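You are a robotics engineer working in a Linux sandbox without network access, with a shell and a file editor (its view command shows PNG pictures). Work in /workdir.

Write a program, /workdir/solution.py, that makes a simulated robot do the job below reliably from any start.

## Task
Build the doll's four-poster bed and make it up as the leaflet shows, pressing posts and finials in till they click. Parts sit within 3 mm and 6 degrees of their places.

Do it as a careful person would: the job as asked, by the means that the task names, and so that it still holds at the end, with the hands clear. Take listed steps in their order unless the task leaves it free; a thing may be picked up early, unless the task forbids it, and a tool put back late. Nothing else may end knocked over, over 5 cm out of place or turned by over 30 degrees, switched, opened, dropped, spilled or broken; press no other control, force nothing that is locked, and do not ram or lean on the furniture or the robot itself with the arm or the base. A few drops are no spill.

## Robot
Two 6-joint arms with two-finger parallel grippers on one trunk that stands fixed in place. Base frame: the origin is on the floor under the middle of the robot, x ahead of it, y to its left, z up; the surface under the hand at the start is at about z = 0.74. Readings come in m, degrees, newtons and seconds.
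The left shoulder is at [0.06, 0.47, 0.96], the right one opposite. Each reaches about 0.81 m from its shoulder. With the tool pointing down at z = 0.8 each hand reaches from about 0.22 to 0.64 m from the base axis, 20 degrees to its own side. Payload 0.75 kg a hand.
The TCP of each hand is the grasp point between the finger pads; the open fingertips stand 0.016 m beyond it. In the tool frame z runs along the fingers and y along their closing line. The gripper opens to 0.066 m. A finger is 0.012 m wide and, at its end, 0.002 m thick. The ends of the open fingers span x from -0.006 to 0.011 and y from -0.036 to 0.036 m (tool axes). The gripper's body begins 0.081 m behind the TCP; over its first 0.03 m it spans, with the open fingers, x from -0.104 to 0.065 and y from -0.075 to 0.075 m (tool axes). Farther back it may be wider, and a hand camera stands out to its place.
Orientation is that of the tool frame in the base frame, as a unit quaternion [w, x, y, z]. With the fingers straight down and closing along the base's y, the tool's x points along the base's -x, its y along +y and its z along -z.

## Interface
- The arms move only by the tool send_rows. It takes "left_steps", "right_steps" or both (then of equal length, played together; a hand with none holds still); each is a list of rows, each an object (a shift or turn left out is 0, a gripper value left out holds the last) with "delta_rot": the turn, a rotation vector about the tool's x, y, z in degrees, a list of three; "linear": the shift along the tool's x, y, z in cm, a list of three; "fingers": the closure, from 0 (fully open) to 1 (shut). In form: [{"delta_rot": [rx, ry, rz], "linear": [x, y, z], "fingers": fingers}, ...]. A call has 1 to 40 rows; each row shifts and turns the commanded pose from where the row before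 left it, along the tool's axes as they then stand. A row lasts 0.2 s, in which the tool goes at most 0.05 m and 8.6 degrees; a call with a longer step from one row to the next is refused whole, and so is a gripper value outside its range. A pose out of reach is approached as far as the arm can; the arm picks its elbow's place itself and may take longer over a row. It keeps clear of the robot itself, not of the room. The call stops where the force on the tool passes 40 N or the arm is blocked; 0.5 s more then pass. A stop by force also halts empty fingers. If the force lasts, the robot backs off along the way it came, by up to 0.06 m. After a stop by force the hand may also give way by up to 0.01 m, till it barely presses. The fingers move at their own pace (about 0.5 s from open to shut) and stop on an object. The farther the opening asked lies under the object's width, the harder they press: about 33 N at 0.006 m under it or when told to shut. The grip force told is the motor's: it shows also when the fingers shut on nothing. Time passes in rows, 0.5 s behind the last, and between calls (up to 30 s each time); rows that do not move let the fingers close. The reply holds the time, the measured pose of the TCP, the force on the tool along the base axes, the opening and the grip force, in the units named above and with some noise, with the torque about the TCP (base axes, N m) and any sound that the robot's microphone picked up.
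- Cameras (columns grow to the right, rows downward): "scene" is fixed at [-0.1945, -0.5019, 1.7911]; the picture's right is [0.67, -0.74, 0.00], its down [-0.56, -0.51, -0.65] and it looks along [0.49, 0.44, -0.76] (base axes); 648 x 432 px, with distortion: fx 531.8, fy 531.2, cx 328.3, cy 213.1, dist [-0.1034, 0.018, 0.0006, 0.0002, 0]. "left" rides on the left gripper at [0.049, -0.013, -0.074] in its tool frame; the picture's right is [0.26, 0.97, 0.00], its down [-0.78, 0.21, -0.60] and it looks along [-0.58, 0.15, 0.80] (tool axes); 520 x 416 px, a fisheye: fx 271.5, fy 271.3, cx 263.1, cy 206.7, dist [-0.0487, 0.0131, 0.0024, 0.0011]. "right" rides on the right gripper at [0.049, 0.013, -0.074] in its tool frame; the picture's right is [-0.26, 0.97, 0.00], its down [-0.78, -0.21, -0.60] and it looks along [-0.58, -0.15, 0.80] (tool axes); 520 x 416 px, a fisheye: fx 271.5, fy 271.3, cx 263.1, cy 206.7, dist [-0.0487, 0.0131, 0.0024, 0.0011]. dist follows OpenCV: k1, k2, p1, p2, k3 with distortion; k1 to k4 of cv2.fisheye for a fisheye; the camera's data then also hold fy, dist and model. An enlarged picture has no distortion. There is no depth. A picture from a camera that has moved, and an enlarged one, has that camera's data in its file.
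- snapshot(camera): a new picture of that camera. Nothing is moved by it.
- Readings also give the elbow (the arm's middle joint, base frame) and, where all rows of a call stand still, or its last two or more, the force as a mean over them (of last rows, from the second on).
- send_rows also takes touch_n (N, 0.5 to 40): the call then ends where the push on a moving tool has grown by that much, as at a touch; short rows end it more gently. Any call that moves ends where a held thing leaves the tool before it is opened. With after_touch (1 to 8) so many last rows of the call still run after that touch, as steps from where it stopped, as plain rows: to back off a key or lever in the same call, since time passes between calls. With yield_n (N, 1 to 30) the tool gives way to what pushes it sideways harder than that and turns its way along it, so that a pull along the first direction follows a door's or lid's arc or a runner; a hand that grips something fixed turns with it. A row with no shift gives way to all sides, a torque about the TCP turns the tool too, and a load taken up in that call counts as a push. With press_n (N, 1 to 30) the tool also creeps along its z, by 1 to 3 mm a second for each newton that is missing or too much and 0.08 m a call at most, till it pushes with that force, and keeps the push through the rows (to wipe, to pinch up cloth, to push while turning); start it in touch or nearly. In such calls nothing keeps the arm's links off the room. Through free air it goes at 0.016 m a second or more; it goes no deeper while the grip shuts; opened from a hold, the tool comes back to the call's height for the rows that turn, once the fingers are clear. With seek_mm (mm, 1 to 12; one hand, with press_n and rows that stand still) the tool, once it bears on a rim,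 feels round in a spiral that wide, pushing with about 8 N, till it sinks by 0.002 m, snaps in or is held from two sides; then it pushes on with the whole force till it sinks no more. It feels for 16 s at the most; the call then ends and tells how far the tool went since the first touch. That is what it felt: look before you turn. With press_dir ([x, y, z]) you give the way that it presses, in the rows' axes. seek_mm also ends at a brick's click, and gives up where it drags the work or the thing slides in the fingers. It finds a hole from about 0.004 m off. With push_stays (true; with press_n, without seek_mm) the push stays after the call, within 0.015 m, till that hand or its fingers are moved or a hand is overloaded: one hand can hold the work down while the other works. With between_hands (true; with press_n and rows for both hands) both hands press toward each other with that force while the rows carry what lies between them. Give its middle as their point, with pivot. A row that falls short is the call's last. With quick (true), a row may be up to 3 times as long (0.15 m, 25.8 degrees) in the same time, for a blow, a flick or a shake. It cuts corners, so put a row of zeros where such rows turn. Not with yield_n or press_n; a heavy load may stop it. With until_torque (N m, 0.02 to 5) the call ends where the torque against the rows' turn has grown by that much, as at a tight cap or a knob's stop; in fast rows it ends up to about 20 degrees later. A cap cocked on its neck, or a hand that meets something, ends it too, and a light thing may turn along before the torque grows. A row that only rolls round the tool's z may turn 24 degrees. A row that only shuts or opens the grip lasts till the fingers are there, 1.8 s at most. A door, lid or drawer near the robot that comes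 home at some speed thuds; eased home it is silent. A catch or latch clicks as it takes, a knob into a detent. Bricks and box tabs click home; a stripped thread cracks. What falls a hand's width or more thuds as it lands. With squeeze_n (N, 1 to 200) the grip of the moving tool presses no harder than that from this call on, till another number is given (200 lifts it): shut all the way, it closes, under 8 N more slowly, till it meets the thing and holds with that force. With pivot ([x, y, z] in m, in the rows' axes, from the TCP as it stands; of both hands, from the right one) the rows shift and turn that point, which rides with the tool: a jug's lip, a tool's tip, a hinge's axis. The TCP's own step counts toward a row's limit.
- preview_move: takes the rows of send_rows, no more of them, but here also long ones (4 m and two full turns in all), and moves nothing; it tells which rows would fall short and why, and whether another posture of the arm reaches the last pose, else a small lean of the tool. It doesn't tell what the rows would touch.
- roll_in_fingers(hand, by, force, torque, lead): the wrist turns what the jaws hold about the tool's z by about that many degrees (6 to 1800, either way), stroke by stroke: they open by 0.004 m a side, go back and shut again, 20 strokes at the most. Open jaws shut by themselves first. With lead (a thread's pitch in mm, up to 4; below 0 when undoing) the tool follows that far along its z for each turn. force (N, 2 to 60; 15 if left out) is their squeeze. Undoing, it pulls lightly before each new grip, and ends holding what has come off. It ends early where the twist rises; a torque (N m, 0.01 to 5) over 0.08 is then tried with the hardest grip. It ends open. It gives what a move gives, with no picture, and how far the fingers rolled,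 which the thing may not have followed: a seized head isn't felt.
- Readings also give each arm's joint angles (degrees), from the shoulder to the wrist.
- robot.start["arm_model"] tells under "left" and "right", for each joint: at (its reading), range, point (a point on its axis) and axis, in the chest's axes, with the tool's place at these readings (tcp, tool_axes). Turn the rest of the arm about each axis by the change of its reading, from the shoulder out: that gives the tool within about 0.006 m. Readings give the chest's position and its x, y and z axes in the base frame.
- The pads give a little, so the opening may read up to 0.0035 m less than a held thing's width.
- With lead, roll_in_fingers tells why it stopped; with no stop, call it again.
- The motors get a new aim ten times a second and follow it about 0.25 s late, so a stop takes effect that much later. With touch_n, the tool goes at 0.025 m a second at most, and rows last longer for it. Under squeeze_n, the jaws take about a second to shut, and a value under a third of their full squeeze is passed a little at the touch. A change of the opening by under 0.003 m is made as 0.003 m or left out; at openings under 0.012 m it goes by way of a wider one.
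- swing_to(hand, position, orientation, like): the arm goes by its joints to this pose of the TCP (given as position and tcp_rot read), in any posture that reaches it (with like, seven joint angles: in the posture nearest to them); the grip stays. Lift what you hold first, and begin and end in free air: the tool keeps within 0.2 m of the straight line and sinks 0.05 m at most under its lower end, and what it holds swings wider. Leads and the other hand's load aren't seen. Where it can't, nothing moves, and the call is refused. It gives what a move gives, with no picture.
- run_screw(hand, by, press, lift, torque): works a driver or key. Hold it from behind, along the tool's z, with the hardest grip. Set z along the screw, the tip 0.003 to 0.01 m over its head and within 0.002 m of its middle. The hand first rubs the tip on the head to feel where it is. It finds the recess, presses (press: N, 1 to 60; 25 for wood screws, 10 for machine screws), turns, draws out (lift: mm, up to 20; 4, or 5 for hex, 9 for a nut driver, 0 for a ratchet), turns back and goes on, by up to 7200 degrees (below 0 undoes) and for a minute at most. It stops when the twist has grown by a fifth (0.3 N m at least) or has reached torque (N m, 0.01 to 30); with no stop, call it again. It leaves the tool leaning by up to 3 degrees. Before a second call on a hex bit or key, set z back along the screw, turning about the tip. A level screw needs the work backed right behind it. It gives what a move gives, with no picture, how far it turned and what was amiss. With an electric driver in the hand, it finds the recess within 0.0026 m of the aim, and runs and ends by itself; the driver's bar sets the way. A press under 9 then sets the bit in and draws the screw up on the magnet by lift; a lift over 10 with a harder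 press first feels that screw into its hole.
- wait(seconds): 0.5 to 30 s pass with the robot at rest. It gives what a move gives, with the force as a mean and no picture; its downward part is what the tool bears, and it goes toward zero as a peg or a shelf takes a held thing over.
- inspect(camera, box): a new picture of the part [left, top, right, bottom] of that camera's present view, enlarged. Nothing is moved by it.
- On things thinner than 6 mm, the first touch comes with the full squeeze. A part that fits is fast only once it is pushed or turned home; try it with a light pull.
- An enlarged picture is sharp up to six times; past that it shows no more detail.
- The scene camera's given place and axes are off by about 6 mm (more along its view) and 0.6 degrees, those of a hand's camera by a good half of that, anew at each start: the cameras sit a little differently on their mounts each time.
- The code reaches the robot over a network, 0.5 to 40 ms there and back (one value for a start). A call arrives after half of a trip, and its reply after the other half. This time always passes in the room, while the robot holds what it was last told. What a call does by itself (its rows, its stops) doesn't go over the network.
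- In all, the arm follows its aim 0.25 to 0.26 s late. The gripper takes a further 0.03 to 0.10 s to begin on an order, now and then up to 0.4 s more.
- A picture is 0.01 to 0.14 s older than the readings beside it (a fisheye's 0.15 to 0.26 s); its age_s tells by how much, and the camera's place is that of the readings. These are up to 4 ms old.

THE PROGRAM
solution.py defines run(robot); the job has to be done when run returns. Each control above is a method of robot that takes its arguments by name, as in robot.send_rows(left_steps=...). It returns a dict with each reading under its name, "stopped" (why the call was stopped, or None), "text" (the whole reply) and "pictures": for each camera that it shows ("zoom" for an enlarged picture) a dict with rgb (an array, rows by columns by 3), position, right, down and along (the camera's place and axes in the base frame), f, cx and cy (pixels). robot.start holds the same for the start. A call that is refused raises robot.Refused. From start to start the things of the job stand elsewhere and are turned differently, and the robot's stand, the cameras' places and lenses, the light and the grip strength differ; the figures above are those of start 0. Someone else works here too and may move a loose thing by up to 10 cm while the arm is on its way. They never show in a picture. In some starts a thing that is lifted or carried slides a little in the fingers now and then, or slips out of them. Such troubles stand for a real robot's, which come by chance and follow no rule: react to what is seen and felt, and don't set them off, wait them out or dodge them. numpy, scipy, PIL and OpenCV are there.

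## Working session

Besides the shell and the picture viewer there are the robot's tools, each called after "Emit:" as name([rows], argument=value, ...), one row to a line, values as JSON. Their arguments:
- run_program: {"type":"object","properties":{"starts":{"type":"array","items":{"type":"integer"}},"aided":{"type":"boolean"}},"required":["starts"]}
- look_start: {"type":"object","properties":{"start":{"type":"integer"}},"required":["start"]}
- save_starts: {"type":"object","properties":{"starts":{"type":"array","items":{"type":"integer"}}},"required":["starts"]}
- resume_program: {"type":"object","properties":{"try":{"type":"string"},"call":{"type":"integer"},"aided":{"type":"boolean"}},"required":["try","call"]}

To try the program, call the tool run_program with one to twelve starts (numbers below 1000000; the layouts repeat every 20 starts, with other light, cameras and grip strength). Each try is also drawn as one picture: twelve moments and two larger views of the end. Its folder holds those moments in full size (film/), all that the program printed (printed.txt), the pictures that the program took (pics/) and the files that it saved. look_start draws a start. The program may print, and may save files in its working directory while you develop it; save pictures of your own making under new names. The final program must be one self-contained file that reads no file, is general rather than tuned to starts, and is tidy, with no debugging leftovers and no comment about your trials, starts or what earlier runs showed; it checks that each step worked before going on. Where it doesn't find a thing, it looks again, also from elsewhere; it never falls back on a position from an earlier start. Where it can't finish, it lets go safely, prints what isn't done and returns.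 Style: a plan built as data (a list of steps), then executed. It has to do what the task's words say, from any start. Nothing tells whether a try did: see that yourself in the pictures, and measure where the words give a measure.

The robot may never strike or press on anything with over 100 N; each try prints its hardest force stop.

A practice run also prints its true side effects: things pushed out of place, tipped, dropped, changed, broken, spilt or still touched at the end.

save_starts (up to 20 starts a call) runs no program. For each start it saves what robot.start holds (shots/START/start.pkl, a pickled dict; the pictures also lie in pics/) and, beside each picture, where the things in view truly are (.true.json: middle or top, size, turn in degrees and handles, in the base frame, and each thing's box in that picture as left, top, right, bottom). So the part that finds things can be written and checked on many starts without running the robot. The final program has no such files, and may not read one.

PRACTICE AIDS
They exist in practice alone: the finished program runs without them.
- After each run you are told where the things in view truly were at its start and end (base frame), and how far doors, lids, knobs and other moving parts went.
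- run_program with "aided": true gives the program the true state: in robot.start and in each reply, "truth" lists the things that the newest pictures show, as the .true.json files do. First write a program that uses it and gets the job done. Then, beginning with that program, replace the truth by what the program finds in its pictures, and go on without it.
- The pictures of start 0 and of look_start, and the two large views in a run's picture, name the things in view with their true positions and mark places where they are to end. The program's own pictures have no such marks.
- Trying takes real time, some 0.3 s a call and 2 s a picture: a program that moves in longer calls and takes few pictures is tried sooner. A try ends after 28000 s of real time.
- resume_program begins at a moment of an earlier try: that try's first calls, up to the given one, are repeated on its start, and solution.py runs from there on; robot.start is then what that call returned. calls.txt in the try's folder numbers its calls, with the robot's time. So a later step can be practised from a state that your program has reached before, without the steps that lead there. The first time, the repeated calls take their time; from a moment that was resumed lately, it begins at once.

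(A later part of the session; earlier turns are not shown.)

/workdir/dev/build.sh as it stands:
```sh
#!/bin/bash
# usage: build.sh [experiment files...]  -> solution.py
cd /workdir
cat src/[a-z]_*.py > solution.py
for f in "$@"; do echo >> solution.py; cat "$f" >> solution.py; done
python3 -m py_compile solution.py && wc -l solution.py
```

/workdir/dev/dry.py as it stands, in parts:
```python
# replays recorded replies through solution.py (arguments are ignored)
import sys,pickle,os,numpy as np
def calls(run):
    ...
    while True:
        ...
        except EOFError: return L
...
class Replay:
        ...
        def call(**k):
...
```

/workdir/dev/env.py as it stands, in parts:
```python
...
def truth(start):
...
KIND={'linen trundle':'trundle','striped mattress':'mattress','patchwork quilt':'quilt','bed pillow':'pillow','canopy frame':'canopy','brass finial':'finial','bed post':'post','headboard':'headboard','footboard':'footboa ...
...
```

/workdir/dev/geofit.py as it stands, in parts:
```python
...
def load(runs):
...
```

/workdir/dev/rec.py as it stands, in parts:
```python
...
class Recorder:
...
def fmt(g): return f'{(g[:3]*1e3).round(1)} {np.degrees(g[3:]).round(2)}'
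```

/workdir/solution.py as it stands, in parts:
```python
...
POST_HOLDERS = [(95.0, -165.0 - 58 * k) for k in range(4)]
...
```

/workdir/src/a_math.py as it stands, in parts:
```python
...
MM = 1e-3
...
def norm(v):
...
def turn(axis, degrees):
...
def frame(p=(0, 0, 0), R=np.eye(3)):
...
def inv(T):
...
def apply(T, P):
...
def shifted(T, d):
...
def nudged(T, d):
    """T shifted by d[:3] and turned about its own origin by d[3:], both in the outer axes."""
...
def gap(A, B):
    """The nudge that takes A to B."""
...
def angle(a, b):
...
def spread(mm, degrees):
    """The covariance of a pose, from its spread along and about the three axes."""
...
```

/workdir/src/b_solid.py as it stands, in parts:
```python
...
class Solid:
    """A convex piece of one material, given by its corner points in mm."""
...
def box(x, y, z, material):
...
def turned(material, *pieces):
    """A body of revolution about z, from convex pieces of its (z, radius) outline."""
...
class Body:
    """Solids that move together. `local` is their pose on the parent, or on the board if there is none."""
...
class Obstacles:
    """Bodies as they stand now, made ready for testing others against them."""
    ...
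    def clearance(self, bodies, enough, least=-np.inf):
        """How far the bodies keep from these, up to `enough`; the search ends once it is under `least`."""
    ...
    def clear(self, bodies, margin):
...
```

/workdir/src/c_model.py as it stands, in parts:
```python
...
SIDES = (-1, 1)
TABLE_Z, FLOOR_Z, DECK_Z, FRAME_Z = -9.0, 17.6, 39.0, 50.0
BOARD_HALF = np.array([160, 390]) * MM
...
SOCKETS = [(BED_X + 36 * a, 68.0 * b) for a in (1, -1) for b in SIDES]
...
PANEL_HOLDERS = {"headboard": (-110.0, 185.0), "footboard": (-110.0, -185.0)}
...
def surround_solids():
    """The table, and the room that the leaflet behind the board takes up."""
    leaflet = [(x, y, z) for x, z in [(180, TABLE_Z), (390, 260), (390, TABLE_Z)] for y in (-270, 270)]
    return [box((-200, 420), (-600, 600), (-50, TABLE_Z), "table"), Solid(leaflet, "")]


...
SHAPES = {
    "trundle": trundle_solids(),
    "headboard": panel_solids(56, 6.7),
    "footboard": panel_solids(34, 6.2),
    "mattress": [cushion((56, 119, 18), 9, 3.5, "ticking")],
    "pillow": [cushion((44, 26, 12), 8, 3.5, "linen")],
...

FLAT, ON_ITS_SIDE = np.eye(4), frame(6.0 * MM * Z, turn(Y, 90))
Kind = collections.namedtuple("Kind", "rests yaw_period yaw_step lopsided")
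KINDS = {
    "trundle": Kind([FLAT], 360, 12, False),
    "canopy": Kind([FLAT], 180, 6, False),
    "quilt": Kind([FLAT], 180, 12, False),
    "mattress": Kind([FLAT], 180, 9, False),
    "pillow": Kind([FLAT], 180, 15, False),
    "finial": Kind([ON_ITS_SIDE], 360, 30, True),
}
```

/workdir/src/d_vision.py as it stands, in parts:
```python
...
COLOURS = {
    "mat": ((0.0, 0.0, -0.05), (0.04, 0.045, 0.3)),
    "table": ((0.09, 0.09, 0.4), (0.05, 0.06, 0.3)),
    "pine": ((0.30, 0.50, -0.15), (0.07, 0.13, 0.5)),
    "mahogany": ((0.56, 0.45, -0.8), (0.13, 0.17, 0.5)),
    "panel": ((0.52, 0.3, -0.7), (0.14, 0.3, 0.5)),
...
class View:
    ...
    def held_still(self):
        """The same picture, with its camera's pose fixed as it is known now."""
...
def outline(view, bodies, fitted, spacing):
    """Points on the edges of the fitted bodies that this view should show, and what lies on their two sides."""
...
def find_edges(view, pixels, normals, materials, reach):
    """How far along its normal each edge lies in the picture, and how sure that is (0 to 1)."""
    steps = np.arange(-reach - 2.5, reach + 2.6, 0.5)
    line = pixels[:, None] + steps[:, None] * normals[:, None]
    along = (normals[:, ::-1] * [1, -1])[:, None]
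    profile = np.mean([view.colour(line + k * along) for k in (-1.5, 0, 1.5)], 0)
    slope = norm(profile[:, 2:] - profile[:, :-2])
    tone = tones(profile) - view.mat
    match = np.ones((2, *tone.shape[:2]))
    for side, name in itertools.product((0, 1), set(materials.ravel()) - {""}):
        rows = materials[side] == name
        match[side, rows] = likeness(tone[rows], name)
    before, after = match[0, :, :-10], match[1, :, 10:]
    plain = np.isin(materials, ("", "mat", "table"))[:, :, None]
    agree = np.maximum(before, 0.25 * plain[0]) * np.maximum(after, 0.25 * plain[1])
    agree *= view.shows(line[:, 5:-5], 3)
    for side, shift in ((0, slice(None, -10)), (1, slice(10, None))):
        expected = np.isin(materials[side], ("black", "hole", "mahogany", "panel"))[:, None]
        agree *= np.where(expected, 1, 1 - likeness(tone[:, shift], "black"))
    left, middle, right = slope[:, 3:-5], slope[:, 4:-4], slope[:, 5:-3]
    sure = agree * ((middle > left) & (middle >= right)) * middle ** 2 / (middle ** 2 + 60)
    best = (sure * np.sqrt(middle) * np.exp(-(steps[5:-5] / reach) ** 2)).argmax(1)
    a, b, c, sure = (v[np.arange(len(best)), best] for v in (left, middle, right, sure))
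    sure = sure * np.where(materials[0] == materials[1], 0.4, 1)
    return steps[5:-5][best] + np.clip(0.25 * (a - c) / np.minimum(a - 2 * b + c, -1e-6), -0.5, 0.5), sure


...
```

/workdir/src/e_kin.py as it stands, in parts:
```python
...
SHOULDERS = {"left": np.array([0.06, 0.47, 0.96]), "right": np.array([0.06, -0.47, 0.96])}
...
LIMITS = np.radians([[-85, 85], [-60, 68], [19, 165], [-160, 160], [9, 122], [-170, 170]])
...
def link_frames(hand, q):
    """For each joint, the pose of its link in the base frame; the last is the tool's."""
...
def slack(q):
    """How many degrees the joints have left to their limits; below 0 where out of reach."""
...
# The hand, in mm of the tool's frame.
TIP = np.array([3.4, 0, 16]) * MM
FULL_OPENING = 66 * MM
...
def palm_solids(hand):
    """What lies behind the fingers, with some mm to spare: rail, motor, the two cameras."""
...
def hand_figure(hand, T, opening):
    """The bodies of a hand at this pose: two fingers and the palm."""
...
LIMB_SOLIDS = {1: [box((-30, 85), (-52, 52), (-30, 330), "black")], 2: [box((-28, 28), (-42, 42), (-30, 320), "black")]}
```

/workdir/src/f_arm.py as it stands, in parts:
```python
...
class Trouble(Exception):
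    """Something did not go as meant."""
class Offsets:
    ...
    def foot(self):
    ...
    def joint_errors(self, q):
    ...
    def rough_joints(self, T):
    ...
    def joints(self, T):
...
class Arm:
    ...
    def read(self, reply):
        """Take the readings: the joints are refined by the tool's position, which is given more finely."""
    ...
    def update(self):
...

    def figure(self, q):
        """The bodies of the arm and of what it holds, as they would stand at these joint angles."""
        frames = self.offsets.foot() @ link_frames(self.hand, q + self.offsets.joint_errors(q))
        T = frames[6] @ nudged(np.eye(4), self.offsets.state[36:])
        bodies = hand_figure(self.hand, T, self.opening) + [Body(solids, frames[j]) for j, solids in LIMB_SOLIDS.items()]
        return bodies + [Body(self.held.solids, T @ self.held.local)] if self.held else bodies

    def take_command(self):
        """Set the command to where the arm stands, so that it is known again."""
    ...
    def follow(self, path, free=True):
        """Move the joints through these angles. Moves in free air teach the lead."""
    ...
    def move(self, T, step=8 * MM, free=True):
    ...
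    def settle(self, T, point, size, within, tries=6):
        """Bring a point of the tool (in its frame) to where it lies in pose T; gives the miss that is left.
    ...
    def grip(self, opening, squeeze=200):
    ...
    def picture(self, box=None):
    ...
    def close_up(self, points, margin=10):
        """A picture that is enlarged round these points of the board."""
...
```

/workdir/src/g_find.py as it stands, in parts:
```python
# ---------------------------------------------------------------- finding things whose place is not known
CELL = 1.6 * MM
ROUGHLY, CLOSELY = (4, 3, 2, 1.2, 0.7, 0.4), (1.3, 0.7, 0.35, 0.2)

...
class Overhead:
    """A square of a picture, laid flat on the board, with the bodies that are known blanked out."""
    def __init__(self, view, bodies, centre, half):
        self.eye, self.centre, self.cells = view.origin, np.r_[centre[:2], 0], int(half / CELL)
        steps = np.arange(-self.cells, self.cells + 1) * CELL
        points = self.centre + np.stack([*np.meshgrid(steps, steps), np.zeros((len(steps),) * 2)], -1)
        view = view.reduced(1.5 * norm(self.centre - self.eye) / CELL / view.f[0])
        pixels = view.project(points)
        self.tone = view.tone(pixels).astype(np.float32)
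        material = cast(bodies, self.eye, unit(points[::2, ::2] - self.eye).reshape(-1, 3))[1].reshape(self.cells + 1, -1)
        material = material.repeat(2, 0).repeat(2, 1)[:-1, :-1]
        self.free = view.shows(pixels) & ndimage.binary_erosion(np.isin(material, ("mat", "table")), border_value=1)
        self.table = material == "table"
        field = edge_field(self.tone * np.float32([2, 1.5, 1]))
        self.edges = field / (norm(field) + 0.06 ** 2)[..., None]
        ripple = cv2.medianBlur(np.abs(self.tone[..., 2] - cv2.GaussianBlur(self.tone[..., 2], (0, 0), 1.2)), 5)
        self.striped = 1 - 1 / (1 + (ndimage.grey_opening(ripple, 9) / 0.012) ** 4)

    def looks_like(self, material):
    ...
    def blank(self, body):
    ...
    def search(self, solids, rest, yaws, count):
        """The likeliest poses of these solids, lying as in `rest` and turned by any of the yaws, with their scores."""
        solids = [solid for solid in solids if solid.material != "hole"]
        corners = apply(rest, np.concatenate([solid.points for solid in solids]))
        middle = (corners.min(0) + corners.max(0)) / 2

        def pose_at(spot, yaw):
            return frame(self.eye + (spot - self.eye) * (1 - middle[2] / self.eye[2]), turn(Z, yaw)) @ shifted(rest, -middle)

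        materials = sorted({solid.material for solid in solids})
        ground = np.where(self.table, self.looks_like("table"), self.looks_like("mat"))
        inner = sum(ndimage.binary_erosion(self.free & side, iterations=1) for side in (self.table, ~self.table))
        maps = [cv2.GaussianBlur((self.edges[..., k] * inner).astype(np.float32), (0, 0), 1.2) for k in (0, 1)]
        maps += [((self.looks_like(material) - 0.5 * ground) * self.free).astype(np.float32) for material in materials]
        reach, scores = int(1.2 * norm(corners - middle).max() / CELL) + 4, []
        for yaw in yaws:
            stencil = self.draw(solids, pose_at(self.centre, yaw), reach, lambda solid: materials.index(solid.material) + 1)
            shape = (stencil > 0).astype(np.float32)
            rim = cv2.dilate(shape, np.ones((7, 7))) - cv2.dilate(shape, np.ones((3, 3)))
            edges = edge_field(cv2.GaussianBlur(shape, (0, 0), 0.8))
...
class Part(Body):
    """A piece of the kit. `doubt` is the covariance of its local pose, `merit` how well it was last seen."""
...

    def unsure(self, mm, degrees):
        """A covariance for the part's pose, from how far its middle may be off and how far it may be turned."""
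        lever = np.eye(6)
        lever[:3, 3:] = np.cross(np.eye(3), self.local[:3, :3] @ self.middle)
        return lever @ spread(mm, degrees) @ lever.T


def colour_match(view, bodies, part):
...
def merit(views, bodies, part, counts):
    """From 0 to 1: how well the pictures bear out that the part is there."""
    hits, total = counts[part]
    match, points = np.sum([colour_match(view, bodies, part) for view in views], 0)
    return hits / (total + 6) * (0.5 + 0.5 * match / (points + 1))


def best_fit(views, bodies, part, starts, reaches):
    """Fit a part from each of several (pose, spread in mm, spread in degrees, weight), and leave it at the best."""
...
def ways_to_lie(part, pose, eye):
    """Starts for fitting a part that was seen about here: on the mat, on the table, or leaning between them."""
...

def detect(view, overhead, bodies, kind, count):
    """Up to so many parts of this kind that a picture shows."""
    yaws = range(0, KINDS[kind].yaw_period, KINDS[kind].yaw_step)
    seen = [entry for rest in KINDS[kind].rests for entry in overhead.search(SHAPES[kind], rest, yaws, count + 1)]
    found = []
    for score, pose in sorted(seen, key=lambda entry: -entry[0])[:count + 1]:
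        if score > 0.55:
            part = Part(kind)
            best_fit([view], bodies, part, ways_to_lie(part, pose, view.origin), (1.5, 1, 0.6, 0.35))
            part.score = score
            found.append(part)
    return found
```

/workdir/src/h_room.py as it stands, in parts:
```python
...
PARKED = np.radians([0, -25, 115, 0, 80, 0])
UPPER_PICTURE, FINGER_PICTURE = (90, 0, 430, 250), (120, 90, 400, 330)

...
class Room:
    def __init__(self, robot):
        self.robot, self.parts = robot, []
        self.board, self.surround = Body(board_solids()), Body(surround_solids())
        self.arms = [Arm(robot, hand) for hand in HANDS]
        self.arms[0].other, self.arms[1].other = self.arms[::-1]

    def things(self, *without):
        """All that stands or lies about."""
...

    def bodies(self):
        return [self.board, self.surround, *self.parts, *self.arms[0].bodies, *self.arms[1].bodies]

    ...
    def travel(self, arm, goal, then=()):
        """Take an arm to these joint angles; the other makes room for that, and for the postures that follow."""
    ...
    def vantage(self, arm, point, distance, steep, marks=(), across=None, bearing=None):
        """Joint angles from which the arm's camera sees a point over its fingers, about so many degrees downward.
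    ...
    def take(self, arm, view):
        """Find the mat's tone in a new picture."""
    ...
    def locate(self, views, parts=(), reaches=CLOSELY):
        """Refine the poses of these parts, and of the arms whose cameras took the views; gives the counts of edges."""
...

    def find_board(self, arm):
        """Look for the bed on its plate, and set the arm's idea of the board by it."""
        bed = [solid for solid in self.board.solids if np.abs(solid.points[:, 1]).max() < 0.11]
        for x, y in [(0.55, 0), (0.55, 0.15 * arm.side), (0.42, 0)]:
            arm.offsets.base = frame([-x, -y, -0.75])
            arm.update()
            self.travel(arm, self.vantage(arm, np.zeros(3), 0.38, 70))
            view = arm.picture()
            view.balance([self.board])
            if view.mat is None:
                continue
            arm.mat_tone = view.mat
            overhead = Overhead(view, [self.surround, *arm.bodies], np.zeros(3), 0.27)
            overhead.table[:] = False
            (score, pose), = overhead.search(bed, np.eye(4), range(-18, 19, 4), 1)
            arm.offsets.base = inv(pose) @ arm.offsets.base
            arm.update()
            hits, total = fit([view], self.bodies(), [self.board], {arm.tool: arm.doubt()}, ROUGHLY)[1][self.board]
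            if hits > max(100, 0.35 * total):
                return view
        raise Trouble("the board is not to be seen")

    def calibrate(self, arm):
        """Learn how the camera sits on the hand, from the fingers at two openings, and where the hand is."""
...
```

View /tmp/a.png

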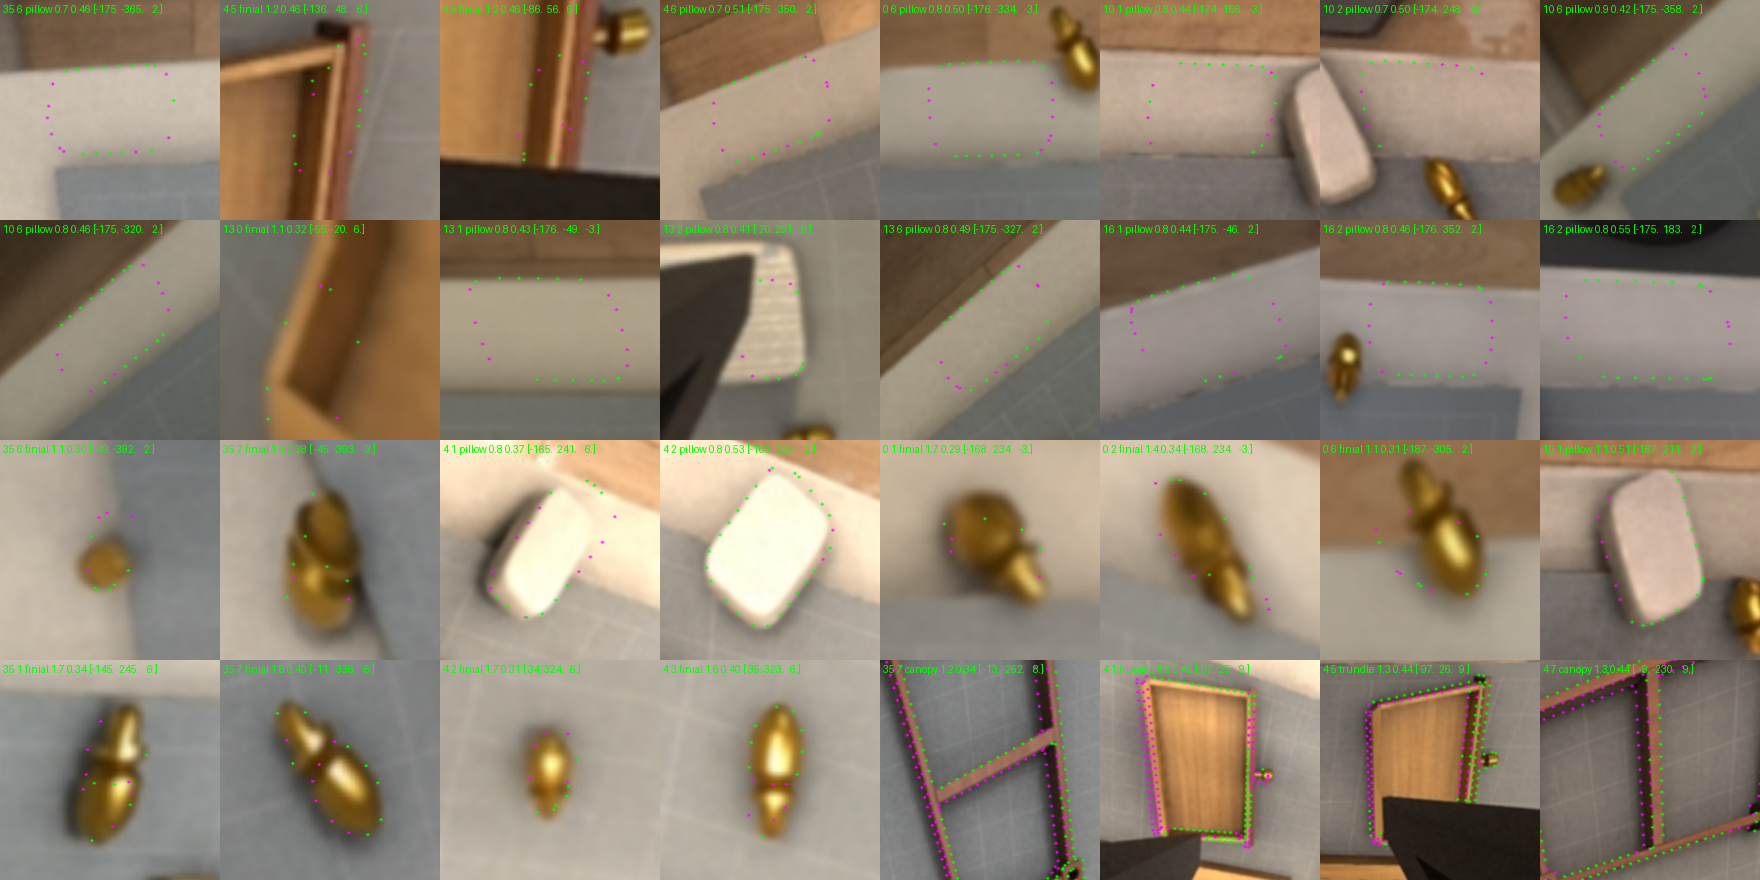

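```bash
cd /workdir; export OMP_NUM_THREADS=1 OPENBLAS_NUM_THREADS=1; python3 - <<'E'
p='/workdir/src/c_model.py'; s=open(p).read()
s=s.replace('''    """The table, and the room that the leaflet behind the board takes up."""''','''    """The table, its brink, over which a thing may stick out, and the room that the leaflet takes up."""''')
s=s.replace('''    return [box((-200, 420), (-600, 600), (-50, TABLE_Z), "table"), Solid(leaflet, "")]''','''    return [box((-184, 420), (-600, 600), (-50, TABLE_Z), "table"), box((-215, -184), (-600, 600), (-50, TABLE_Z), "brink"),
            Solid(leaflet, "")]''')
s=s.replace('''    "finial": Kind([ON_ITS_SIDE], 360, 30, True),
''','''    "finial": Kind([ON_ITS_SIDE], 360, 30, True),
    "post": Kind([ON_ITS_SIDE], 360, 8, True),
    "headboard": Kind([ON_ITS_FACE], 360, 12, True),
    "footboard": Kind([ON_ITS_FACE], 360, 12, True),
''').replace('''FLAT, ON_ITS_SIDE = np.eye(4), frame(6.0 * MM * Z, turn(Y, 90))''','''FLAT, ON_ITS_SIDE, ON_ITS_FACE = np.eye(4), frame(6 * MM * Z, turn(Y, 90)), frame(2 * MM * Z, turn(Y, 90))''')
open(p,'w').write(s)
p='/workdir/src/d_vision.py'; s=open(p).read()
s=s.replace('set(materials.ravel()) - {""}','set(materials.ravel()) & set(COLOURS)').replace('("", "mat", "table"))[:, :, None]','("", "mat", "table", "brink"))[:, :, None]')
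open(p,'w').write(s)
p='/workdir/src/g_find.py'; s=open(p).read()
s=s.replace('''np.isin(material, ("mat", "table")), border_value=1)
        self.table = material == "table"''','''np.isin(material, GROUNDS), border_value=1)
        self.ground = material''')
s=s.replace('''        ground = np.where(self.table, self.looks_like("table"), self.looks_like("mat"))
        inner = sum(ndimage.binary_erosion(self.free & side, iterations=1) for side in (self.table, ~self.table))''','''        ground = np.where(self.ground == "mat", self.looks_like("mat"), self.looks_like("table"))
        inner = sum(ndimage.binary_erosion(self.free & (self.ground == name), iterations=2) for name in GROUNDS)''')
s=s.replace('CELL = 1.6 * MM','CELL = 1.6 * MM\nGROUNDS = ("mat", "table", "brink")').replace('(total + 6)','(total + 3)')
open(p,'w').write(s)
p='/workdir/src/h_room.py'; s=open(p).read()
s=s.replace('overhead.table[:] = False','overhead.ground[:] = "mat"')
open(p,'w').write(s)
E
cat > src/i_plan.py <<'E'


# ---------------------------------------------------------------- choosing grips and postures
Grips = collections.namedtuple("Grips", "poses widths costs")


def pinches(anchors, closing, width, tilts, depth=None, floor=None, leans=(0,), cost=0.0):
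    """Grips at these points of a part (mm), closing along that axis and tilted from straight down about it.

    The fingertips reach `depth` past the point, or down to the height `floor`.
    """
    for anchor, tilt, lean, flip in itertools.product(anchors, tilts, leans, SIDES):
        R = turn(closing, tilt) @ np.c_[np.cross(flip * closing, -Z), flip * closing, -Z] @ turn(X, lean)
        drop = 5 * abs(R[2, 0]) + width / 2 * abs(R[2, 1])
        past = depth if floor is None else min((anchor[2] - floor - drop) / -R[2, 2], 10)
        yield frame((anchor + past * R[:, 2]) * MM - R @ TIP, R), width * MM, cost + abs(lean) / 6 + abs(tilt) / 300


def grip_choices(kind):
    flat, steep = range(-50, 51, 10), range(-75, 76, 15)
    if kind == "trundle":
        for a in SIDES:
            yield from pinches([(x, 47.75 * a, 11) for x in (-5, 8, 20)], Y, 2.9, flat, floor=4)
        yield from pinches([(-26, y, 11) for y in (-22, 22)], X, 6, flat, floor=4, cost=0.2)
        yield from pinches([(39.5, 0, 11)], X, 3, flat, floor=4, cost=0.4)
    elif kind in PANEL_HOLDERS:
        top = SHAPES[kind][0].points[:, 2].max() / MM
        yield from pinches([(0, 0, top - 9)], X, 4, steep, depth=5)
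        yield from pinches([(0, y, top - 12) for y in (-14, 14)], X, 4, steep, depth=4, cost=0.3)
        yield from pinches([(0, 0, top - 12)], Y, 53.6, range(-90, 91, 15), depth=1, cost=1.5)
    elif kind == "mattress":
        for y in (0, -15, 15, -30, 30):
            yield from pinches([(0, y, 12)], X, 56, flat, floor=7, leans=(0, -5, 5), cost=abs(y) / 40)
    elif kind == "quilt":
        for y in (0, -12, 12, -24, 24):
            yield from pinches([(0, y, 4.5)], X, 56, flat, floor=0.8, cost=abs(y) / 40)
    elif kind == "pillow":
        yield from pinches([(0, 0, 6)], X, 44, flat, floor=1.2, leans=(0, -5, 5))
        yield from pinches([(0, 0, 6)], Y, 26, flat, floor=1.2, leans=(0, -8, 8))
    elif kind == "canopy":
        yield from pinches([(x, 0, 10) for x in (-12, 0, 12)], Y, 5.8, range(-60, 61, 10), floor=2)
        for a in SIDES:
            yield from pinches([(36 * a, y, 10) for y in (-45, -20, 20, 45)], X, 3.8, flat, floor=2, cost=0.8)
            yield from pinches([(x, 68 * a, 10) for x in (-10, 10)], Y, 3.8, flat, floor=2, cost=1.2)
    elif kind == "post":
        for depth, cost in ((8, 0), (3, 0.6)):
            yield from pinches([(0, 0, z) for z in (88, 74)], Y, 10, range(-50, -101, -10), depth, cost=cost)
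    else:
        for depth in (5, 3.5, 2, 1):
            yield from pinches([(0, 0, 17.5)], Y, 11.8, range(-20, -101, -10), depth, cost=(5 - depth) / 4)


@functools.cache
def grips_for(kind):
    return Grips(*map(np.array, zip(*grip_choices(kind))))


@functools.cache
def grip_fits(kind, number):
    """Whether the hand keeps off the part itself, but for the pads."""
    grips, part = grips_for(kind), Obstacles([Body(SHAPES[kind])])
    figure = hand_figure("left", grips.poses[number], grips.widths[number] + 4 * MM)
    return part.clear(figure[:2], 0.6 * MM) and part.clear(figure[2:], 5 * MM)


def alike(kind, pose):
    """The poses that a part cannot be told from, as far as they matter for gripping it."""
    if kind in ("post", "finial"):
        if abs(pose[2, 2]) > 0.9:
            spins = range(0, 360, 15)
        else:
            spins = np.degrees(np.arctan2(-pose[2, 1], -pose[2, 0])) + np.array([0, -12, 12])
    else:
        spins = [0] if kind == "trundle" else [0, 180]
    return [pose @ frame(R=turn(Z, spin)) for spin in spins]


def posture_cost(q):
    """How awkward these joint angles are; infinite where they leave no room for corrections."""
    room = np.degrees(np.minimum(q - LIMITS[:, 0], LIMITS[:, 1] - q))
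    cost = (np.maximum(1 - room / 22, 0) ** 2).sum(-1) * 2.5 + 0.15 * np.abs(q[..., 3]) + 0.04 * np.abs(q[..., 5])
    return np.where(slack(q) > 4, cost, np.inf)


class Stations:
    """The hand's poses for each pose of a part and each grip, with their costs; these are checked only on demand."""

    def __init__(self, room, arm, part, poses, costs, grips):
        self.arm, self.poses, self.widths = arm, np.array(poses), grips.widths
        self.tools = self.poses[:, None] @ grips.poses
        q = arm.offsets.rough_joints(self.tools) - arm.offsets.joint_errors(arm.q)
        self.cost = np.reshape(costs, (-1, 1)) + posture_cost(q) + np.maximum(-self.tools[..., 2, 0] - 0.2, 0)
        palm = np.concatenate([solid.points for solid in palm_solids(arm.hand)])
        self.cost[(self.tools[..., 2, :3] @ palm.T).min(-1) + self.tools[..., 2, 3] < TABLE_Z * MM] = np.inf
        self.checked = np.zeros(self.cost.shape, bool)
        self.ground, self.others = room.ground, room.obstacles(part)

    def check(self, i, n):
        self.checked[i, n] = True
        self.cost[i, n] += crowding(self.arm, self.tools[i, n], self.widths[n], self.ground, self.others)


def spaced(width):
    """How far to open for a part of this width."""
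    return min(width + 11 * MM, FULL_OPENING)


def crowding(arm, T, width, ground, others):
    """A cost for how near the open hand comes to things at this pose, and on its ways there and away."""
    figure = hand_figure(arm.hand, T, spaced(width))
    if not (ground.clear(figure[:2], 0.2 * MM) and ground.clear(figure[2:], 4 * MM)):
        return np.inf
    least = 6 * MM
    for shift in (0 * Z, -0.018 * T[:3, 2], -STAND_OFF * T[:3, 2], 0.025 * Z):
        q = arm.offsets.joints(shifted(T, shift))
        figure = hand_figure(arm.hand, shifted(T, shift), spaced(width))
        least = others.clearance(figure[:2], least, 0.5 * MM)
        if least < 0.5 * MM or slack(q) < 1:
            return np.inf
        least = others.clearance(figure[2:] + arm.limbs(q), least + 3 * MM, 3.5 * MM) - 3 * MM
    return np.inf if least < 0.5 * MM else 1.2 * (1 - least / (6 * MM)) ** 2


STAND_OFF = 35 * MM
Transfer = collections.namedtuple("Transfer", "cost arm width start take goal leave")


def cheapest(part, pairs, grips, limit):
    """The best way to carry a part between the stations of one of these pairs, if it costs under the limit."""
    usable = grips.costs.copy()
    for _ in range(1500):
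        totals = np.array([usable + a.cost.min(0) + b.cost.min(0) for a, b in pairs])
        k, n = np.unravel_index(totals.argmin(), totals.shape)
        if not totals[k, n] < limit:
            break
        (a, b), (i, j) = pairs[k], (stations.cost[:, n].argmin() for stations in pairs[k])
        if not grip_fits(part.kind, n):
            usable[n] = np.inf
        elif not b.checked[j, n]:
            b.check(j, n)
        elif not a.checked[i, n]:
            a.check(i, n)
        else:
            return Transfer(totals[k, n], a.arm, grips.widths[n], a.poses[i], a.tools[i, n], b.poses[j], b.tools[j, n])
    return None


def transfer(room, part, starts, goals, limit=np.inf):
    """The best way to carry a part from one of these (pose, cost) to one of those."""
    grips = grips_for(part.kind)
    pairs = [[Stations(room, arm, part, *zip(*ends), grips) for ends in (starts, goals)] for arm in room.arms]
    return cheapest(part, pairs, grips, limit)


def lay_bys(room, part):
    """Poses on the bare mat, clear of everything, where a part can be put down to take it anew."""
    rest, others, found = KINDS[part.kind].rests[0], room.obstacles(part), []
    for x, y in itertools.product(np.arange(-0.12, 0.13, 0.04), np.arange(-0.32, 0.33, 0.04)):
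        for yaw in range(0, 360, 30):
            pose = frame([x, y, 0], turn(Z, yaw)) @ shifted(rest, -apply(rest, part.middle) * [1, 1, 0])
            corners = apply(pose, part.corners)
            low, high = corners.min(0), corners.max(0)
            apart = (np.abs(others.centres - (low + high) / 2) - others.halves - (high - low) / 2)[:, :2].max(1).min()
            if apart > 10 * MM and (np.abs(corners[:, :2]) < BOARD_HALF - 15 * MM).all():
                found.append((pose, max(1 - apart / (30 * MM), 0)))
    return found


def cheapest_each(room, part, poses, others):
    """For each of many poses, roughly what it costs to carry a part between there and one of the others."""
    grips = grips_for(part.kind)
    return np.min([(Stations(room, arm, part, poses, np.zeros(len(poses)), grips).cost + grips.costs
                    + Stations(room, arm, part, *zip(*others), grips).cost.min(0)).min(1) for arm in room.arms], 0)


def plan(room, part, goals):
    """How to take a part: for one of the goals (pose, cost), or else for a lay-by from which it gets there."""
    starts = [(pose, 0) for pose in alike(part.kind, part.pose)]
    direct = transfer(room, part, starts, goals)
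    if direct and direct.cost < 4:
        return direct, True
    poses, costs = map(np.array, zip(*lay_bys(room, part)))
    costs = costs + cheapest_each(room, part, poses, starts)
    for _ in range(8):
        onward = transfer(room, part, list(zip(poses, costs)), goals, direct.cost if direct else np.inf)
        if onward is None:
            break
        first = transfer(room, part, starts, [(onward.start, 0)])
        if first:
            return first, False
        costs[norm((poses - onward.start).reshape(len(poses), -1)) < 0.07] = np.inf
    if direct is None:
        raise Trouble(f"no grip brings the {part.kind} to its place")
    return direct, True
E
python3 - <<'E'
p='/workdir/src/f_arm.py'; s=open(p).read()
s=s.replace('''    def figure(self, q):
        """The bodies of the arm and of what it holds, as they would stand at these joint angles."""
        frames = self.offsets.foot() @ link_frames(self.hand, q + self.offsets.joint_errors(q))
        T = frames[6] @ nudged(np.eye(4), self.offsets.state[36:])
        bodies = hand_figure(self.hand, T, self.opening) + [Body(solids, frames[j]) for j, solids in LIMB_SOLIDS.items()]
''','''    def limbs(self, q):
        frames = self.offsets.foot() @ link_frames(self.hand, q + self.offsets.joint_errors(q))
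        return [Body(solids, frames[j]) for j, solids in LIMB_SOLIDS.items()]

    def figure(self, q):
        """The bodies of the arm and of what it holds, as they would stand at these joint angles."""
        T = self.offsets.pose(q)
        bodies = hand_figure(self.hand, T, self.opening) + self.limbs(q)
''')
open(p,'w').write(s)
p='/workdir/src/h_room.py'; s=open(p).read()
s=s.replace('''        self.arms = [Arm''','''        self.ground = Obstacles([Body(self.board.solids[:2] + self.surround.solids[:1])])
        self.arms = [Arm''')
s=s.replace('''    def bodies(self):''','''    def obstacles(self, part):
        """All that rises from the ground, but for this part."""
        return Obstacles([Body(self.board.solids[2:] + self.surround.solids[2:]), *self.things(part)[2:]])

    def bodies(self):''')
open(p,'w').write(s)
E
cat > dev/plantest.py <<'E'
exec(open('/workdir/dev/env.py').read())
class Fake:
    def __init__(s,start): s.start=pickle.load(open(f'/workdir/shots/{start}/start.pkl','rb'))
def true_part(t,O):
    k=KIND[t['name']]; p=Part(k); c=np.array(t['centre'])-O
    R=turn(Z,t['yaw']+90)
    if k=='finial': R=turn(Z,t['yaw'])@turn(Y,90)
    p.local=frame(c-R@p.middle,R)
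    if k!='finial' or c[2]>0.004: p.local[2,3]-=apply(p.local,p.corners)[:,2].min()
    else: p.local[2,3]-=apply(p.local,p.corners)[:,2].min()+.009
    return p
def room_for(start):
    R=Room(Fake(start)); tr,O=truth(start)
    for a in R.arms: a.offsets.base=frame(-O); a.q=PARKED; a.update()
    R.parts=[true_part(t,O) for t in tr if t['name'] in KIND]
    return R
def at(x,y,z,yaw=0): return frame(np.array([x,y,z])*MM,turn(Z,yaw))
def goals(kind,G):
    L=[(g,0) for g in alike(kind,G)]
    if kind in('mattress','quilt','pillow'):
        e=apply(G,[-.028 if kind!='pillow' else -.022,0,0])
        L=[(frame(e+MM*Z,turn(Y,-t))@frame(-e)@g,t/10) for g,_ in L for t in(0,4,8,12,16,20)]
    return L
STEPS=[('trundle',at(-8,0,17.6)),('headboard',at(75,68,37,90)),('footboard',at(75,-68,37,90)),('mattress',at(75,0,40.5)),('pillow',at(75,44.3,57)),('quilt',at(75,-16.3,57))]+[('post',at(x,y,38.5)) for x,y in SOCKETS]+[('canopy',at(75,0,148))]+[('finial',at(x,y,157.8)) for x,y in SOCKETS]
def test(start):
    R=room_for(start); s=f'{start}: '; T0=time.time()
    for kind,G in STEPS:
        ps=[p for p in R.parts if p.kind==kind and not p.placed]
        if not ps: s+=' ?'+kind[:3]; continue
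        p=min(ps,key=lambda p:norm(p.centre-G[:3,3])); s+=' |'+kind[:3]
        try:
            for _ in range(3):
                t,final=plan(R,p,goals(kind,G)); p.local=t.goal
                s+=f' {t.arm.hand[0]}{t.cost:.1f}'+(f'^{angle(t.goal[:3,2],Z):.0f}' if final and angle(t.goal[:3,2],Z)>1 else '')
                if final: s+=f'({angle(t.leave[:3,2],-Z):.0f})'; break
        except Trouble as e: s+=' FAIL'
        p.local=G if kind!='trundle' else at(63.4,0,17.6); p.placed=True
    print(s,round(time.time()-T0),flush=True)
if __name__=='__main__':
    import multiprocessing as mp
    with mp.Pool(2) as P: P.map(test,[int(a) for a in sys.argv[1:]] or range(20),1)
E
timeout 550 python3 dev/plantest.py 0 1 4 13
```

```text
1:  |tru l0.3(10) |hea l0.3(15) |foo r0.6(30) |mat l2.1(40) |pil l1.4(30) |qui l2.4^12(23) |pos r0.6(50) |pos r1.9(60) |pos r0.6(50) |pos r0.7(50) |can r1.2(20) |fin l2.3(70) |fin l1.2(80) |fin r0.9(90) |fin r1.7(80) 8
0:  |tru l0.5(0) |hea l0.3(30) |foo l3.6(45) |mat l2.4(40) |pil l1.8(30) |qui l2.7^8(31) |pos r1.1(50) |pos r1.6 l1.6(90) |pos r0.6(50) |pos r3.7(60) |can r1.9 l0.5(30) |fin r3.2 r1.3(80) |fin l1.7(60) |fin r0.9(90) |fin l0.8(90) 11
13:  |tru r0.5(20) |hea FAIL |foo r0.7(30) |mat l1.7 r5.1^20(25) |pil l0.5 r6.5^12(53) |qui FAIL |pos r0.6(50) |pos r2.7(60) |pos r0.6(50) |pos r0.7(50) |can r1.7(40) |fin r1.8(80) |fin l1.5 l2.6(70) |fin r0.9(90) |fin l1.8(90) 15
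4:  |tru l0.5(20) |hea l0.5(30) |foo r1.2(45) |mat l3.6^8(41) |pil l2.5(40) |qui l3.1^8(41) |pos r0.7(50) |pos r1.5 l1.9(90) |pos r0.6(50) |pos r1.3(50) |can r2.1(40) |fin FAIL |fin l2.0(90) |fin FAIL |fin l0.8(90) 32
```

```bash
cd /workdir; export OMP_NUM_THREADS=1 OPENBLAS_NUM_THREADS=1; python3 - <<'E'
p='/workdir/src/g_find.py'; s=open(p).read()
s=s.replace('''    def unsure(self, mm, degrees):
        """A covariance for the part's pose, from how far its middle may be off and how far it may be turned."""
        lever = np.eye(6)
        lever[:3, 3:] = np.cross(np.eye(3), self.local[:3, :3] @ self.middle)
        return lever @ spread(mm, degrees) @ lever.T
''','''    def unsure(self, mm, degrees):
        """A covariance for the part's pose, from how far it may be shifted, and turned about its middle or the grip."""
        pivot = PADS - self.local[:3, 3] if self.parent else self.local[:3, :3] @ self.middle
        lever = np.eye(6)
        lever[:3, 3:] = -np.cross(np.eye(3), pivot).T.T
        return lever @ spread(mm, degrees) @ lever.T
''')
open(p,'w').write(s)
E
python3 - <<'E'
import numpy as np
# origin displacement when turning by w about pivot p (p measured from the origin): w x (0-p) = p x w
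p=np.array([1.,2,3]); w=np.array([.3,-.2,.5])
print(np.cross(p,w), np.cross(np.eye(3),p)@w, np.cross(np.eye(3),p).T@w)
E
```

```text
[ 1.6  0.4 -0.8] [ 1.6  0.4 -0.8] [-1.6 -0.4  0.8]
```

```bash
cd /workdir; export OMP_NUM_THREADS=1 OPENBLAS_NUM_THREADS=1; python3 - <<'E'
p='/workdir/src/g_find.py'; s=open(p).read()
s=s.replace("-np.cross(np.eye(3), pivot).T.T","np.cross(np.eye(3), pivot)")
a=s.index('def detect(')
s=s[:a]+'''def detect(view, overhead, bodies, kind, count):
    """Up to so many parts of this kind that a picture shows, the likeliest first."""
    yaws = range(0, KINDS[kind].yaw_period, KINDS[kind].yaw_step)
    seen = [entry for rest in KINDS[kind].rests for entry in overhead.search(SHAPES[kind], rest, yaws, count + 1)]
    found = []
    for score, pose in sorted(seen, key=lambda entry: -entry[0])[:count + 1]:
        if score > 0.6:
            part = Part(kind)
            best_fit([view], bodies, part, ways_to_lie(part, pose, view.origin), (1.5, 1, 0.6, 0.35))
            part.merit *= score
            found.append(part)
    return sorted((part for part in found if part.merit > 0.3), key=lambda part: -part.merit)[:count]
'''
open(p,'w').write(s)
p='/workdir/src/e_kin.py'; s=open(p).read()
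s=s.replace("TIP = np.array([3.4, 0, 16]) * MM","TIP, PADS = np.array([3.4, 0, 16]) * MM, np.array([3.2, 0, 12]) * MM")
open(p,'w').write(s)
p='/workdir/src/h_room.py'; s=open(p).read()
s=s.replace('''    def find_board(self, arm):''','''    def look(self, arms, points, parts=(), reaches=CLOSELY):
        """Take a close-up of these points from each of the arms, and refine what it shows; gives the parts' merits."""
        arms[0].call(self.robot.wait, seconds=0.5)
        views = [arm.close_up(points) for arm in arms]
        counts = self.locate([self.take(arm, view) for arm, view in zip(arms, views)], parts, reaches)
        return [merit(views, self.bodies(), part, counts) for part in parts]

    def view_of(self, arm, point, distance, steep, **wishes):
        """Go and take a wide picture of a point, and find from it where the arm stands."""
        goal = self.vantage(arm, point, distance, steep, **wishes)
        if goal is None:
            self.travel(arm.other, PARKED)
            goal = self.vantage(arm, point, distance, steep, **wishes)
        if goal is None:
            raise Trouble(f"the {arm.hand} camera cannot be brought to look there")
        self.travel(arm, goal)
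        view = self.take(arm, arm.picture(UPPER_PICTURE))
        self.locate([view], reaches=ROUGHLY[1:])
        return view

    def arm_for(self, point):
        return min(self.arms, key=lambda arm: norm(apply(arm.offsets.base, SHOULDERS[arm.hand]) - point))

    def scan(self, point, kinds, half=0.17, distance=0.3, **wishes):
        """Look round a point for parts of these kinds; each replaces the known one that it is, or the least sure one."""
        view = self.view_of(self.arm_for(point), point, distance, 75, **wishes)
        unsure = [part for part in self.parts if part.merit < SURE and part.kind in kinds]
        bodies = [body for body in self.bodies() if body not in unsure]
        overhead = Overhead(view, bodies, point, half)
        for kind in kinds:
            wanted = [part for part in unsure if part.kind == kind]
            for found in detect(view, overhead, bodies, kind, len(wanted)) if wanted else ():
                part = min(wanted, key=lambda part: (norm(part.centre - found.centre) > 12 * MM, part.merit))
                if found.merit > part.merit:
                    part.local, part.doubt, part.merit = found.local, found.doubt, found.merit
                    wanted.remove(part)
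                if found.merit > 0.45:
                    overhead.blank(found)

    def find_board(self, arm):''')
s=s.replace('''UPPER_PICTURE, FINGER''','''SURE = 0.85
UPPER_PICTURE, FINGER''')
open(p,'w').write(s)
E
cat > src/j_work.py <<'E'


# ---------------------------------------------------------------- taking and leaving parts
AWAY = frame([0, 0, -1])
TILES = [np.array([x, y * side, 0]) for side in (1, -1) for x, y in [(0.09, 0.12), (-0.1, 0.1), (-0.1, 0.32), (0.09, 0.32)]]
LOOSE = ("trundle", "canopy", "quilt", "mattress", "pillow", "finial")
SQUEEZE = {"mattress": 6, "quilt": 6, "pillow": 6}


def on_board(x, y, z, yaw=0):
    return frame(np.array([x, y, z]) * MM, turn(Z, yaw))


class Hands(Room):
    def start(self):
        for arm in self.arms:
            arm.offsets.base = frame([-0.5, 0, -0.75])
            arm.update()
            arm.take_command()
            arm.follow([PARKED])
        self.parts = [Part("post", on_board(x, y, 0)) for x, y in POST_HOLDERS]
        self.parts += [Part(kind, on_board(x, y, 0)) for kind, (x, y) in PANEL_HOLDERS.items()]
        for part in self.parts:
            part.merit = 1
        self.parts += [Part(kind, AWAY) for kind in LOOSE + ("finial",) * 3]
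        for arm in self.arms:
            self.calibrate(arm)
            for tile in TILES:
                if tile[1] * arm.side > 0:
                    self.scan(tile, LOOSE)
            self.travel(arm, PARKED)

    def examine(self, part):
        """Look at a part that lies or stands free, from two sides, and find just how it lies."""
        arm, centre, views = self.arm_for(part.centre), part.centre, []
        marks = apply(part.pose, part.corners[::len(part.corners) // 12 + 1])
        for _ in range(2):
            across = centre - views[0].origin if views else None
            self.view_of(arm, centre, 0.16 + 0.7 * norm(marks - centre).max(), 55, marks=marks, across=across)
            views.append(self.take(arm, arm.close_up(marks, 25)).held_still())
        starts = [(part.pose, 3, 3, 1)]
        if centre[2] < 12 * MM:
            starts += ways_to_lie(part, levelled(part), views[0].origin)[-4:]
        best_fit(views, self.things(), part, starts, (2, 1.2, 0.6, 0.3))
        part.doubt = part.doubt + part.unsure(0.7, 0.5)

    def take_up(self, part, way):
        arm, grip = way.arm, inv(way.start) @ way.take
        part.local = way.start
        arm.grip(spaced(way.width))
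        self.travel(arm, arm.offsets.joints(way.take @ frame(-STAND_OFF * Z)), [arm.offsets.joints(way.take)])
        for back in (14 * MM, 0):
            pads = apply(part.pose @ grip, PADS)
            seen, = self.look([arm], pads + 0.03 * np.r_[np.eye(3), -np.eye(3)], [part])
            note("seen", seen, part)
            arm.move(part.pose @ grip @ frame(-back * Z))
        miss = arm.settle(part.pose @ grip, TIP, 0.02, 1.0 * MM, tries=3)
        arm.grip(0, SQUEEZE.get(part.kind, 200))
        note("gripped", miss, arm.opening, way.width)
        if not -5 * MM < arm.opening - way.width < 3 * MM:
            raise Trouble(f"the {part.kind} is not in the fingers")
        part.local, part.parent, arm.held = inv(arm.pose) @ part.pose, arm.tool, part
        part.local = shifted(part.local, -apply(part.local @ grip, PADS)[1] * Y)
        arm.move(shifted(arm.pose, 25 * MM * Z), free=False)
        self.look_in_hand(arm)

    def look_in_hand(self, arm):
        part = arm.held
        part.doubt = part.unsure((1.5, 0.4, 1.5), (3, 6, 1.5))
        seen, = self.look([arm], apply(part.pose, part.corners), [part], ROUGHLY[1:])
        note("in hand", seen, part)
        return seen

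    def let_go(self, arm, width):
        part = arm.held
        part.local, part.parent, arm.held = part.pose, None, None
        arm.grip(min(width + 7 * MM, FULL_OPENING))
        arm.move(arm.pose @ frame(-STAND_OFF * Z), free=False)
        part.doubt = part.unsure(2, 3)


def levelled(part):
    """The part's pose, laid as it would rest on the mat."""
    rest = KINDS[part.kind].rests[0]
    axis = 0 if abs(rest[2, 2]) > 0.5 else 2
    yaw = np.degrees(np.arctan2(part.pose[1, axis], part.pose[0, axis]))
    return frame(part.centre * [1, 1, 0], turn(Z, yaw)) @ shifted(rest, -apply(rest, part.middle) * [1, 1, 0])
E
cat >> dev/rec.py <<'E'
KINDNAME={'linen trundle':'trundle','striped mattress':'mattress','patchwork quilt':'quilt','bed pillow':'pillow','canopy frame':'canopy','brass finial':'finial','bed post':'post','headboard':'headboard','footboard':'footboard'}
DEV={}
def vs_truth(part):
    tr=DEV['robot'].truth or []
    b=[t for t in tr if 'grey' in t['name']]
    if b: DEV['O']=np.array([*b[0]['centre'][:2],.749])
    L=[t for t in tr if KINDNAME.get(t['name'])==part.kind]; R=part.pose[:3,:3]
    s=f"{part.kind}@{(part.centre*1e3).round(1)} yaw{np.degrees(np.arctan2(R[1,0],R[0,0])):.1f} tilt{angle(R[:,2],Z):.1f}"
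    if L and 'O' in DEV:
        t=min(L,key=lambda t:norm(np.array(t['centre'])-DEV['O']-part.centre))
        s+=f" (true {((np.array(t['centre'])-DEV['O'])*1e3).round().astype(int)} {t['yaw']+90:.0f} {t['tilt']})"
    return s
def note(*a):
    print(f"[{DEV['robot'].n} {DEV['robot'].time:.0f}]",*(vs_truth(x) if isinstance(x,Part) else (f'{x*1e3:.1f}mm' if abs(x)<.07 else f'{x:.2f}') if isinstance(x,float) else x for x in a),flush=True)
def dump(R,tag):
    n=DEV['robot'].n+DEV.get('n0',0)
    D=dict(n=n,O=DEV.get('O'),arms=[dict(o=dict(a.offsets.__dict__),l=dict(a.lead.__dict__),cam=a.camera.local,tone=a.mat_tone,aim=a.aim,held=R.parts.index(a.held) if a.held else None) for a in R.arms],
      parts=[{k:v for k,v in p.__dict__.items() if k not in('parent','solids','corners','middle')} for p in R.parts],start=DEV['start'])
    pickle.dump(D,open(f'state_{tag}.pkl','wb')); print('DUMP',tag,'call',n,flush=True)
def begin(robot,cls,state=None):
    robot=DEV['robot']=Recorder(robot); DEV['start']=robot.start
    if not state: return cls(robot)
    D=pickle.load(open('/workdir/runs/'+state,'rb')); now=robot.start; DEV['start']=robot.start=D['start']; DEV['n0']=D['n']
    if D['O'] is not None: DEV['O']=D['O']
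    R=cls(robot); R.parts=[Part(d['kind']) for d in D['parts']]
    for p,d in zip(R.parts,D['parts']): p.__dict__.update(d)
    for a,d in zip(R.arms,D['arms']):
        a.offsets.__dict__.update(d['o']); a.lead.__dict__.update(d['l']); a.camera.local=d['cam']; a.mat_tone=d['tone']; a.aim=d['aim']
        if d['held'] is not None: a.held=R.parts[d['held']]; a.held.parent=a.tool
    R.arms[0].call(robot.wait,seconds=.5)
    return R
_fit=fit
def fit(views,bodies,fitted,unknowns,reaches):
    r=_fit(views,bodies,fitted,unknowns,reaches)
    if 'robot' in DEV and DEV.get('draw',True) and any(isinstance(u,Part) for u in unknowns) and reaches!=(1.5,1,.6,.35):
        ims=[]
        for v in views:
            im=v.rgb.astype(np.uint8).copy(); P,u,n,m,o=outline(v,bodies,fitted,7)
            if len(P):
                off,s=find_edges(v,u,n,m,4)
                for j,x in enumerate(u): cv2.circle(im,tuple((x*16).astype(int)),14,(0,255,0) if abs(off[j])<1.6 and s[j]>.12 else (255,0,255),-1,cv2.LINE_AA,4)
            ims.append(cv2.resize(im,(520,520)))
        cv2.imwrite(f"fit_{DEV['robot'].n+DEV.get('n0',0):04d}.jpg",np.hstack(ims)[...,::-1])
    return r
E
cat > dev/x3.py <<'E'
def goals(kind,G):
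    L=[(g,0) for g in alike(kind,G)]
    if kind in('mattress','quilt','pillow'):
        e=apply(G,[-.028 if kind!='pillow' else -.022,0,0])
        L=[(frame(e+MM*Z,turn(Y,-t))@frame(-e)@g,t/10) for g,_ in L for t in(0,4,8,12,16,20)]
    return L
def run(robot):
    R=begin(robot,Hands); R.start()
    for p in R.parts[6:]: note('found',float(p.merit),p)
    dump(R,'survey')
    for kind,G in [('trundle',on_board(-8,0,17.6)),('headboard',on_board(75,68,37,90)),('mattress',on_board(75,0,40.5)),('pillow',on_board(75,44,57)),('quilt',on_board(75,-16,57)),('post',on_board(111,-68,38.5)),('canopy',on_board(75,0,148)),('finial',on_board(39,68,157.8))]:
        p=[p for p in R.parts if p.kind==kind][0]
        try:
            R.examine(p); note('examined',float(p.merit),p)
            w,final=plan(R,p,goals(kind,G)); note('plan',w.arm.hand,float(w.cost),final,'tilt',round(angle(w.take[:3,2],-Z)))
            R.take_up(p,w); a=w.arm
            note('grip change',fmt(gap(inv(w.take)@w.start,p.local)))
            o=a.other
            a.move(shifted(w.start,-1*MM*Z)@inv(p.local),free=False); R.let_go(a,w.width)
            note('put back',*R.look([a],apply(p.pose,p.corners),[p]),p)
        except Trouble as e:
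            note('TROUBLE',str(e))
            if w.arm.held: R.let_go(w.arm,w.width)
            else: w.arm.grip(.066); w.arm.move(shifted(w.arm.pose,.04*Z))
E
dev/build.sh dev/rec.py dev/x3.py; python3 dev/dry.py 021_start0 | tail -3
```

```text
1647 solution.py
call 13: inspect but recorded snapshot
```

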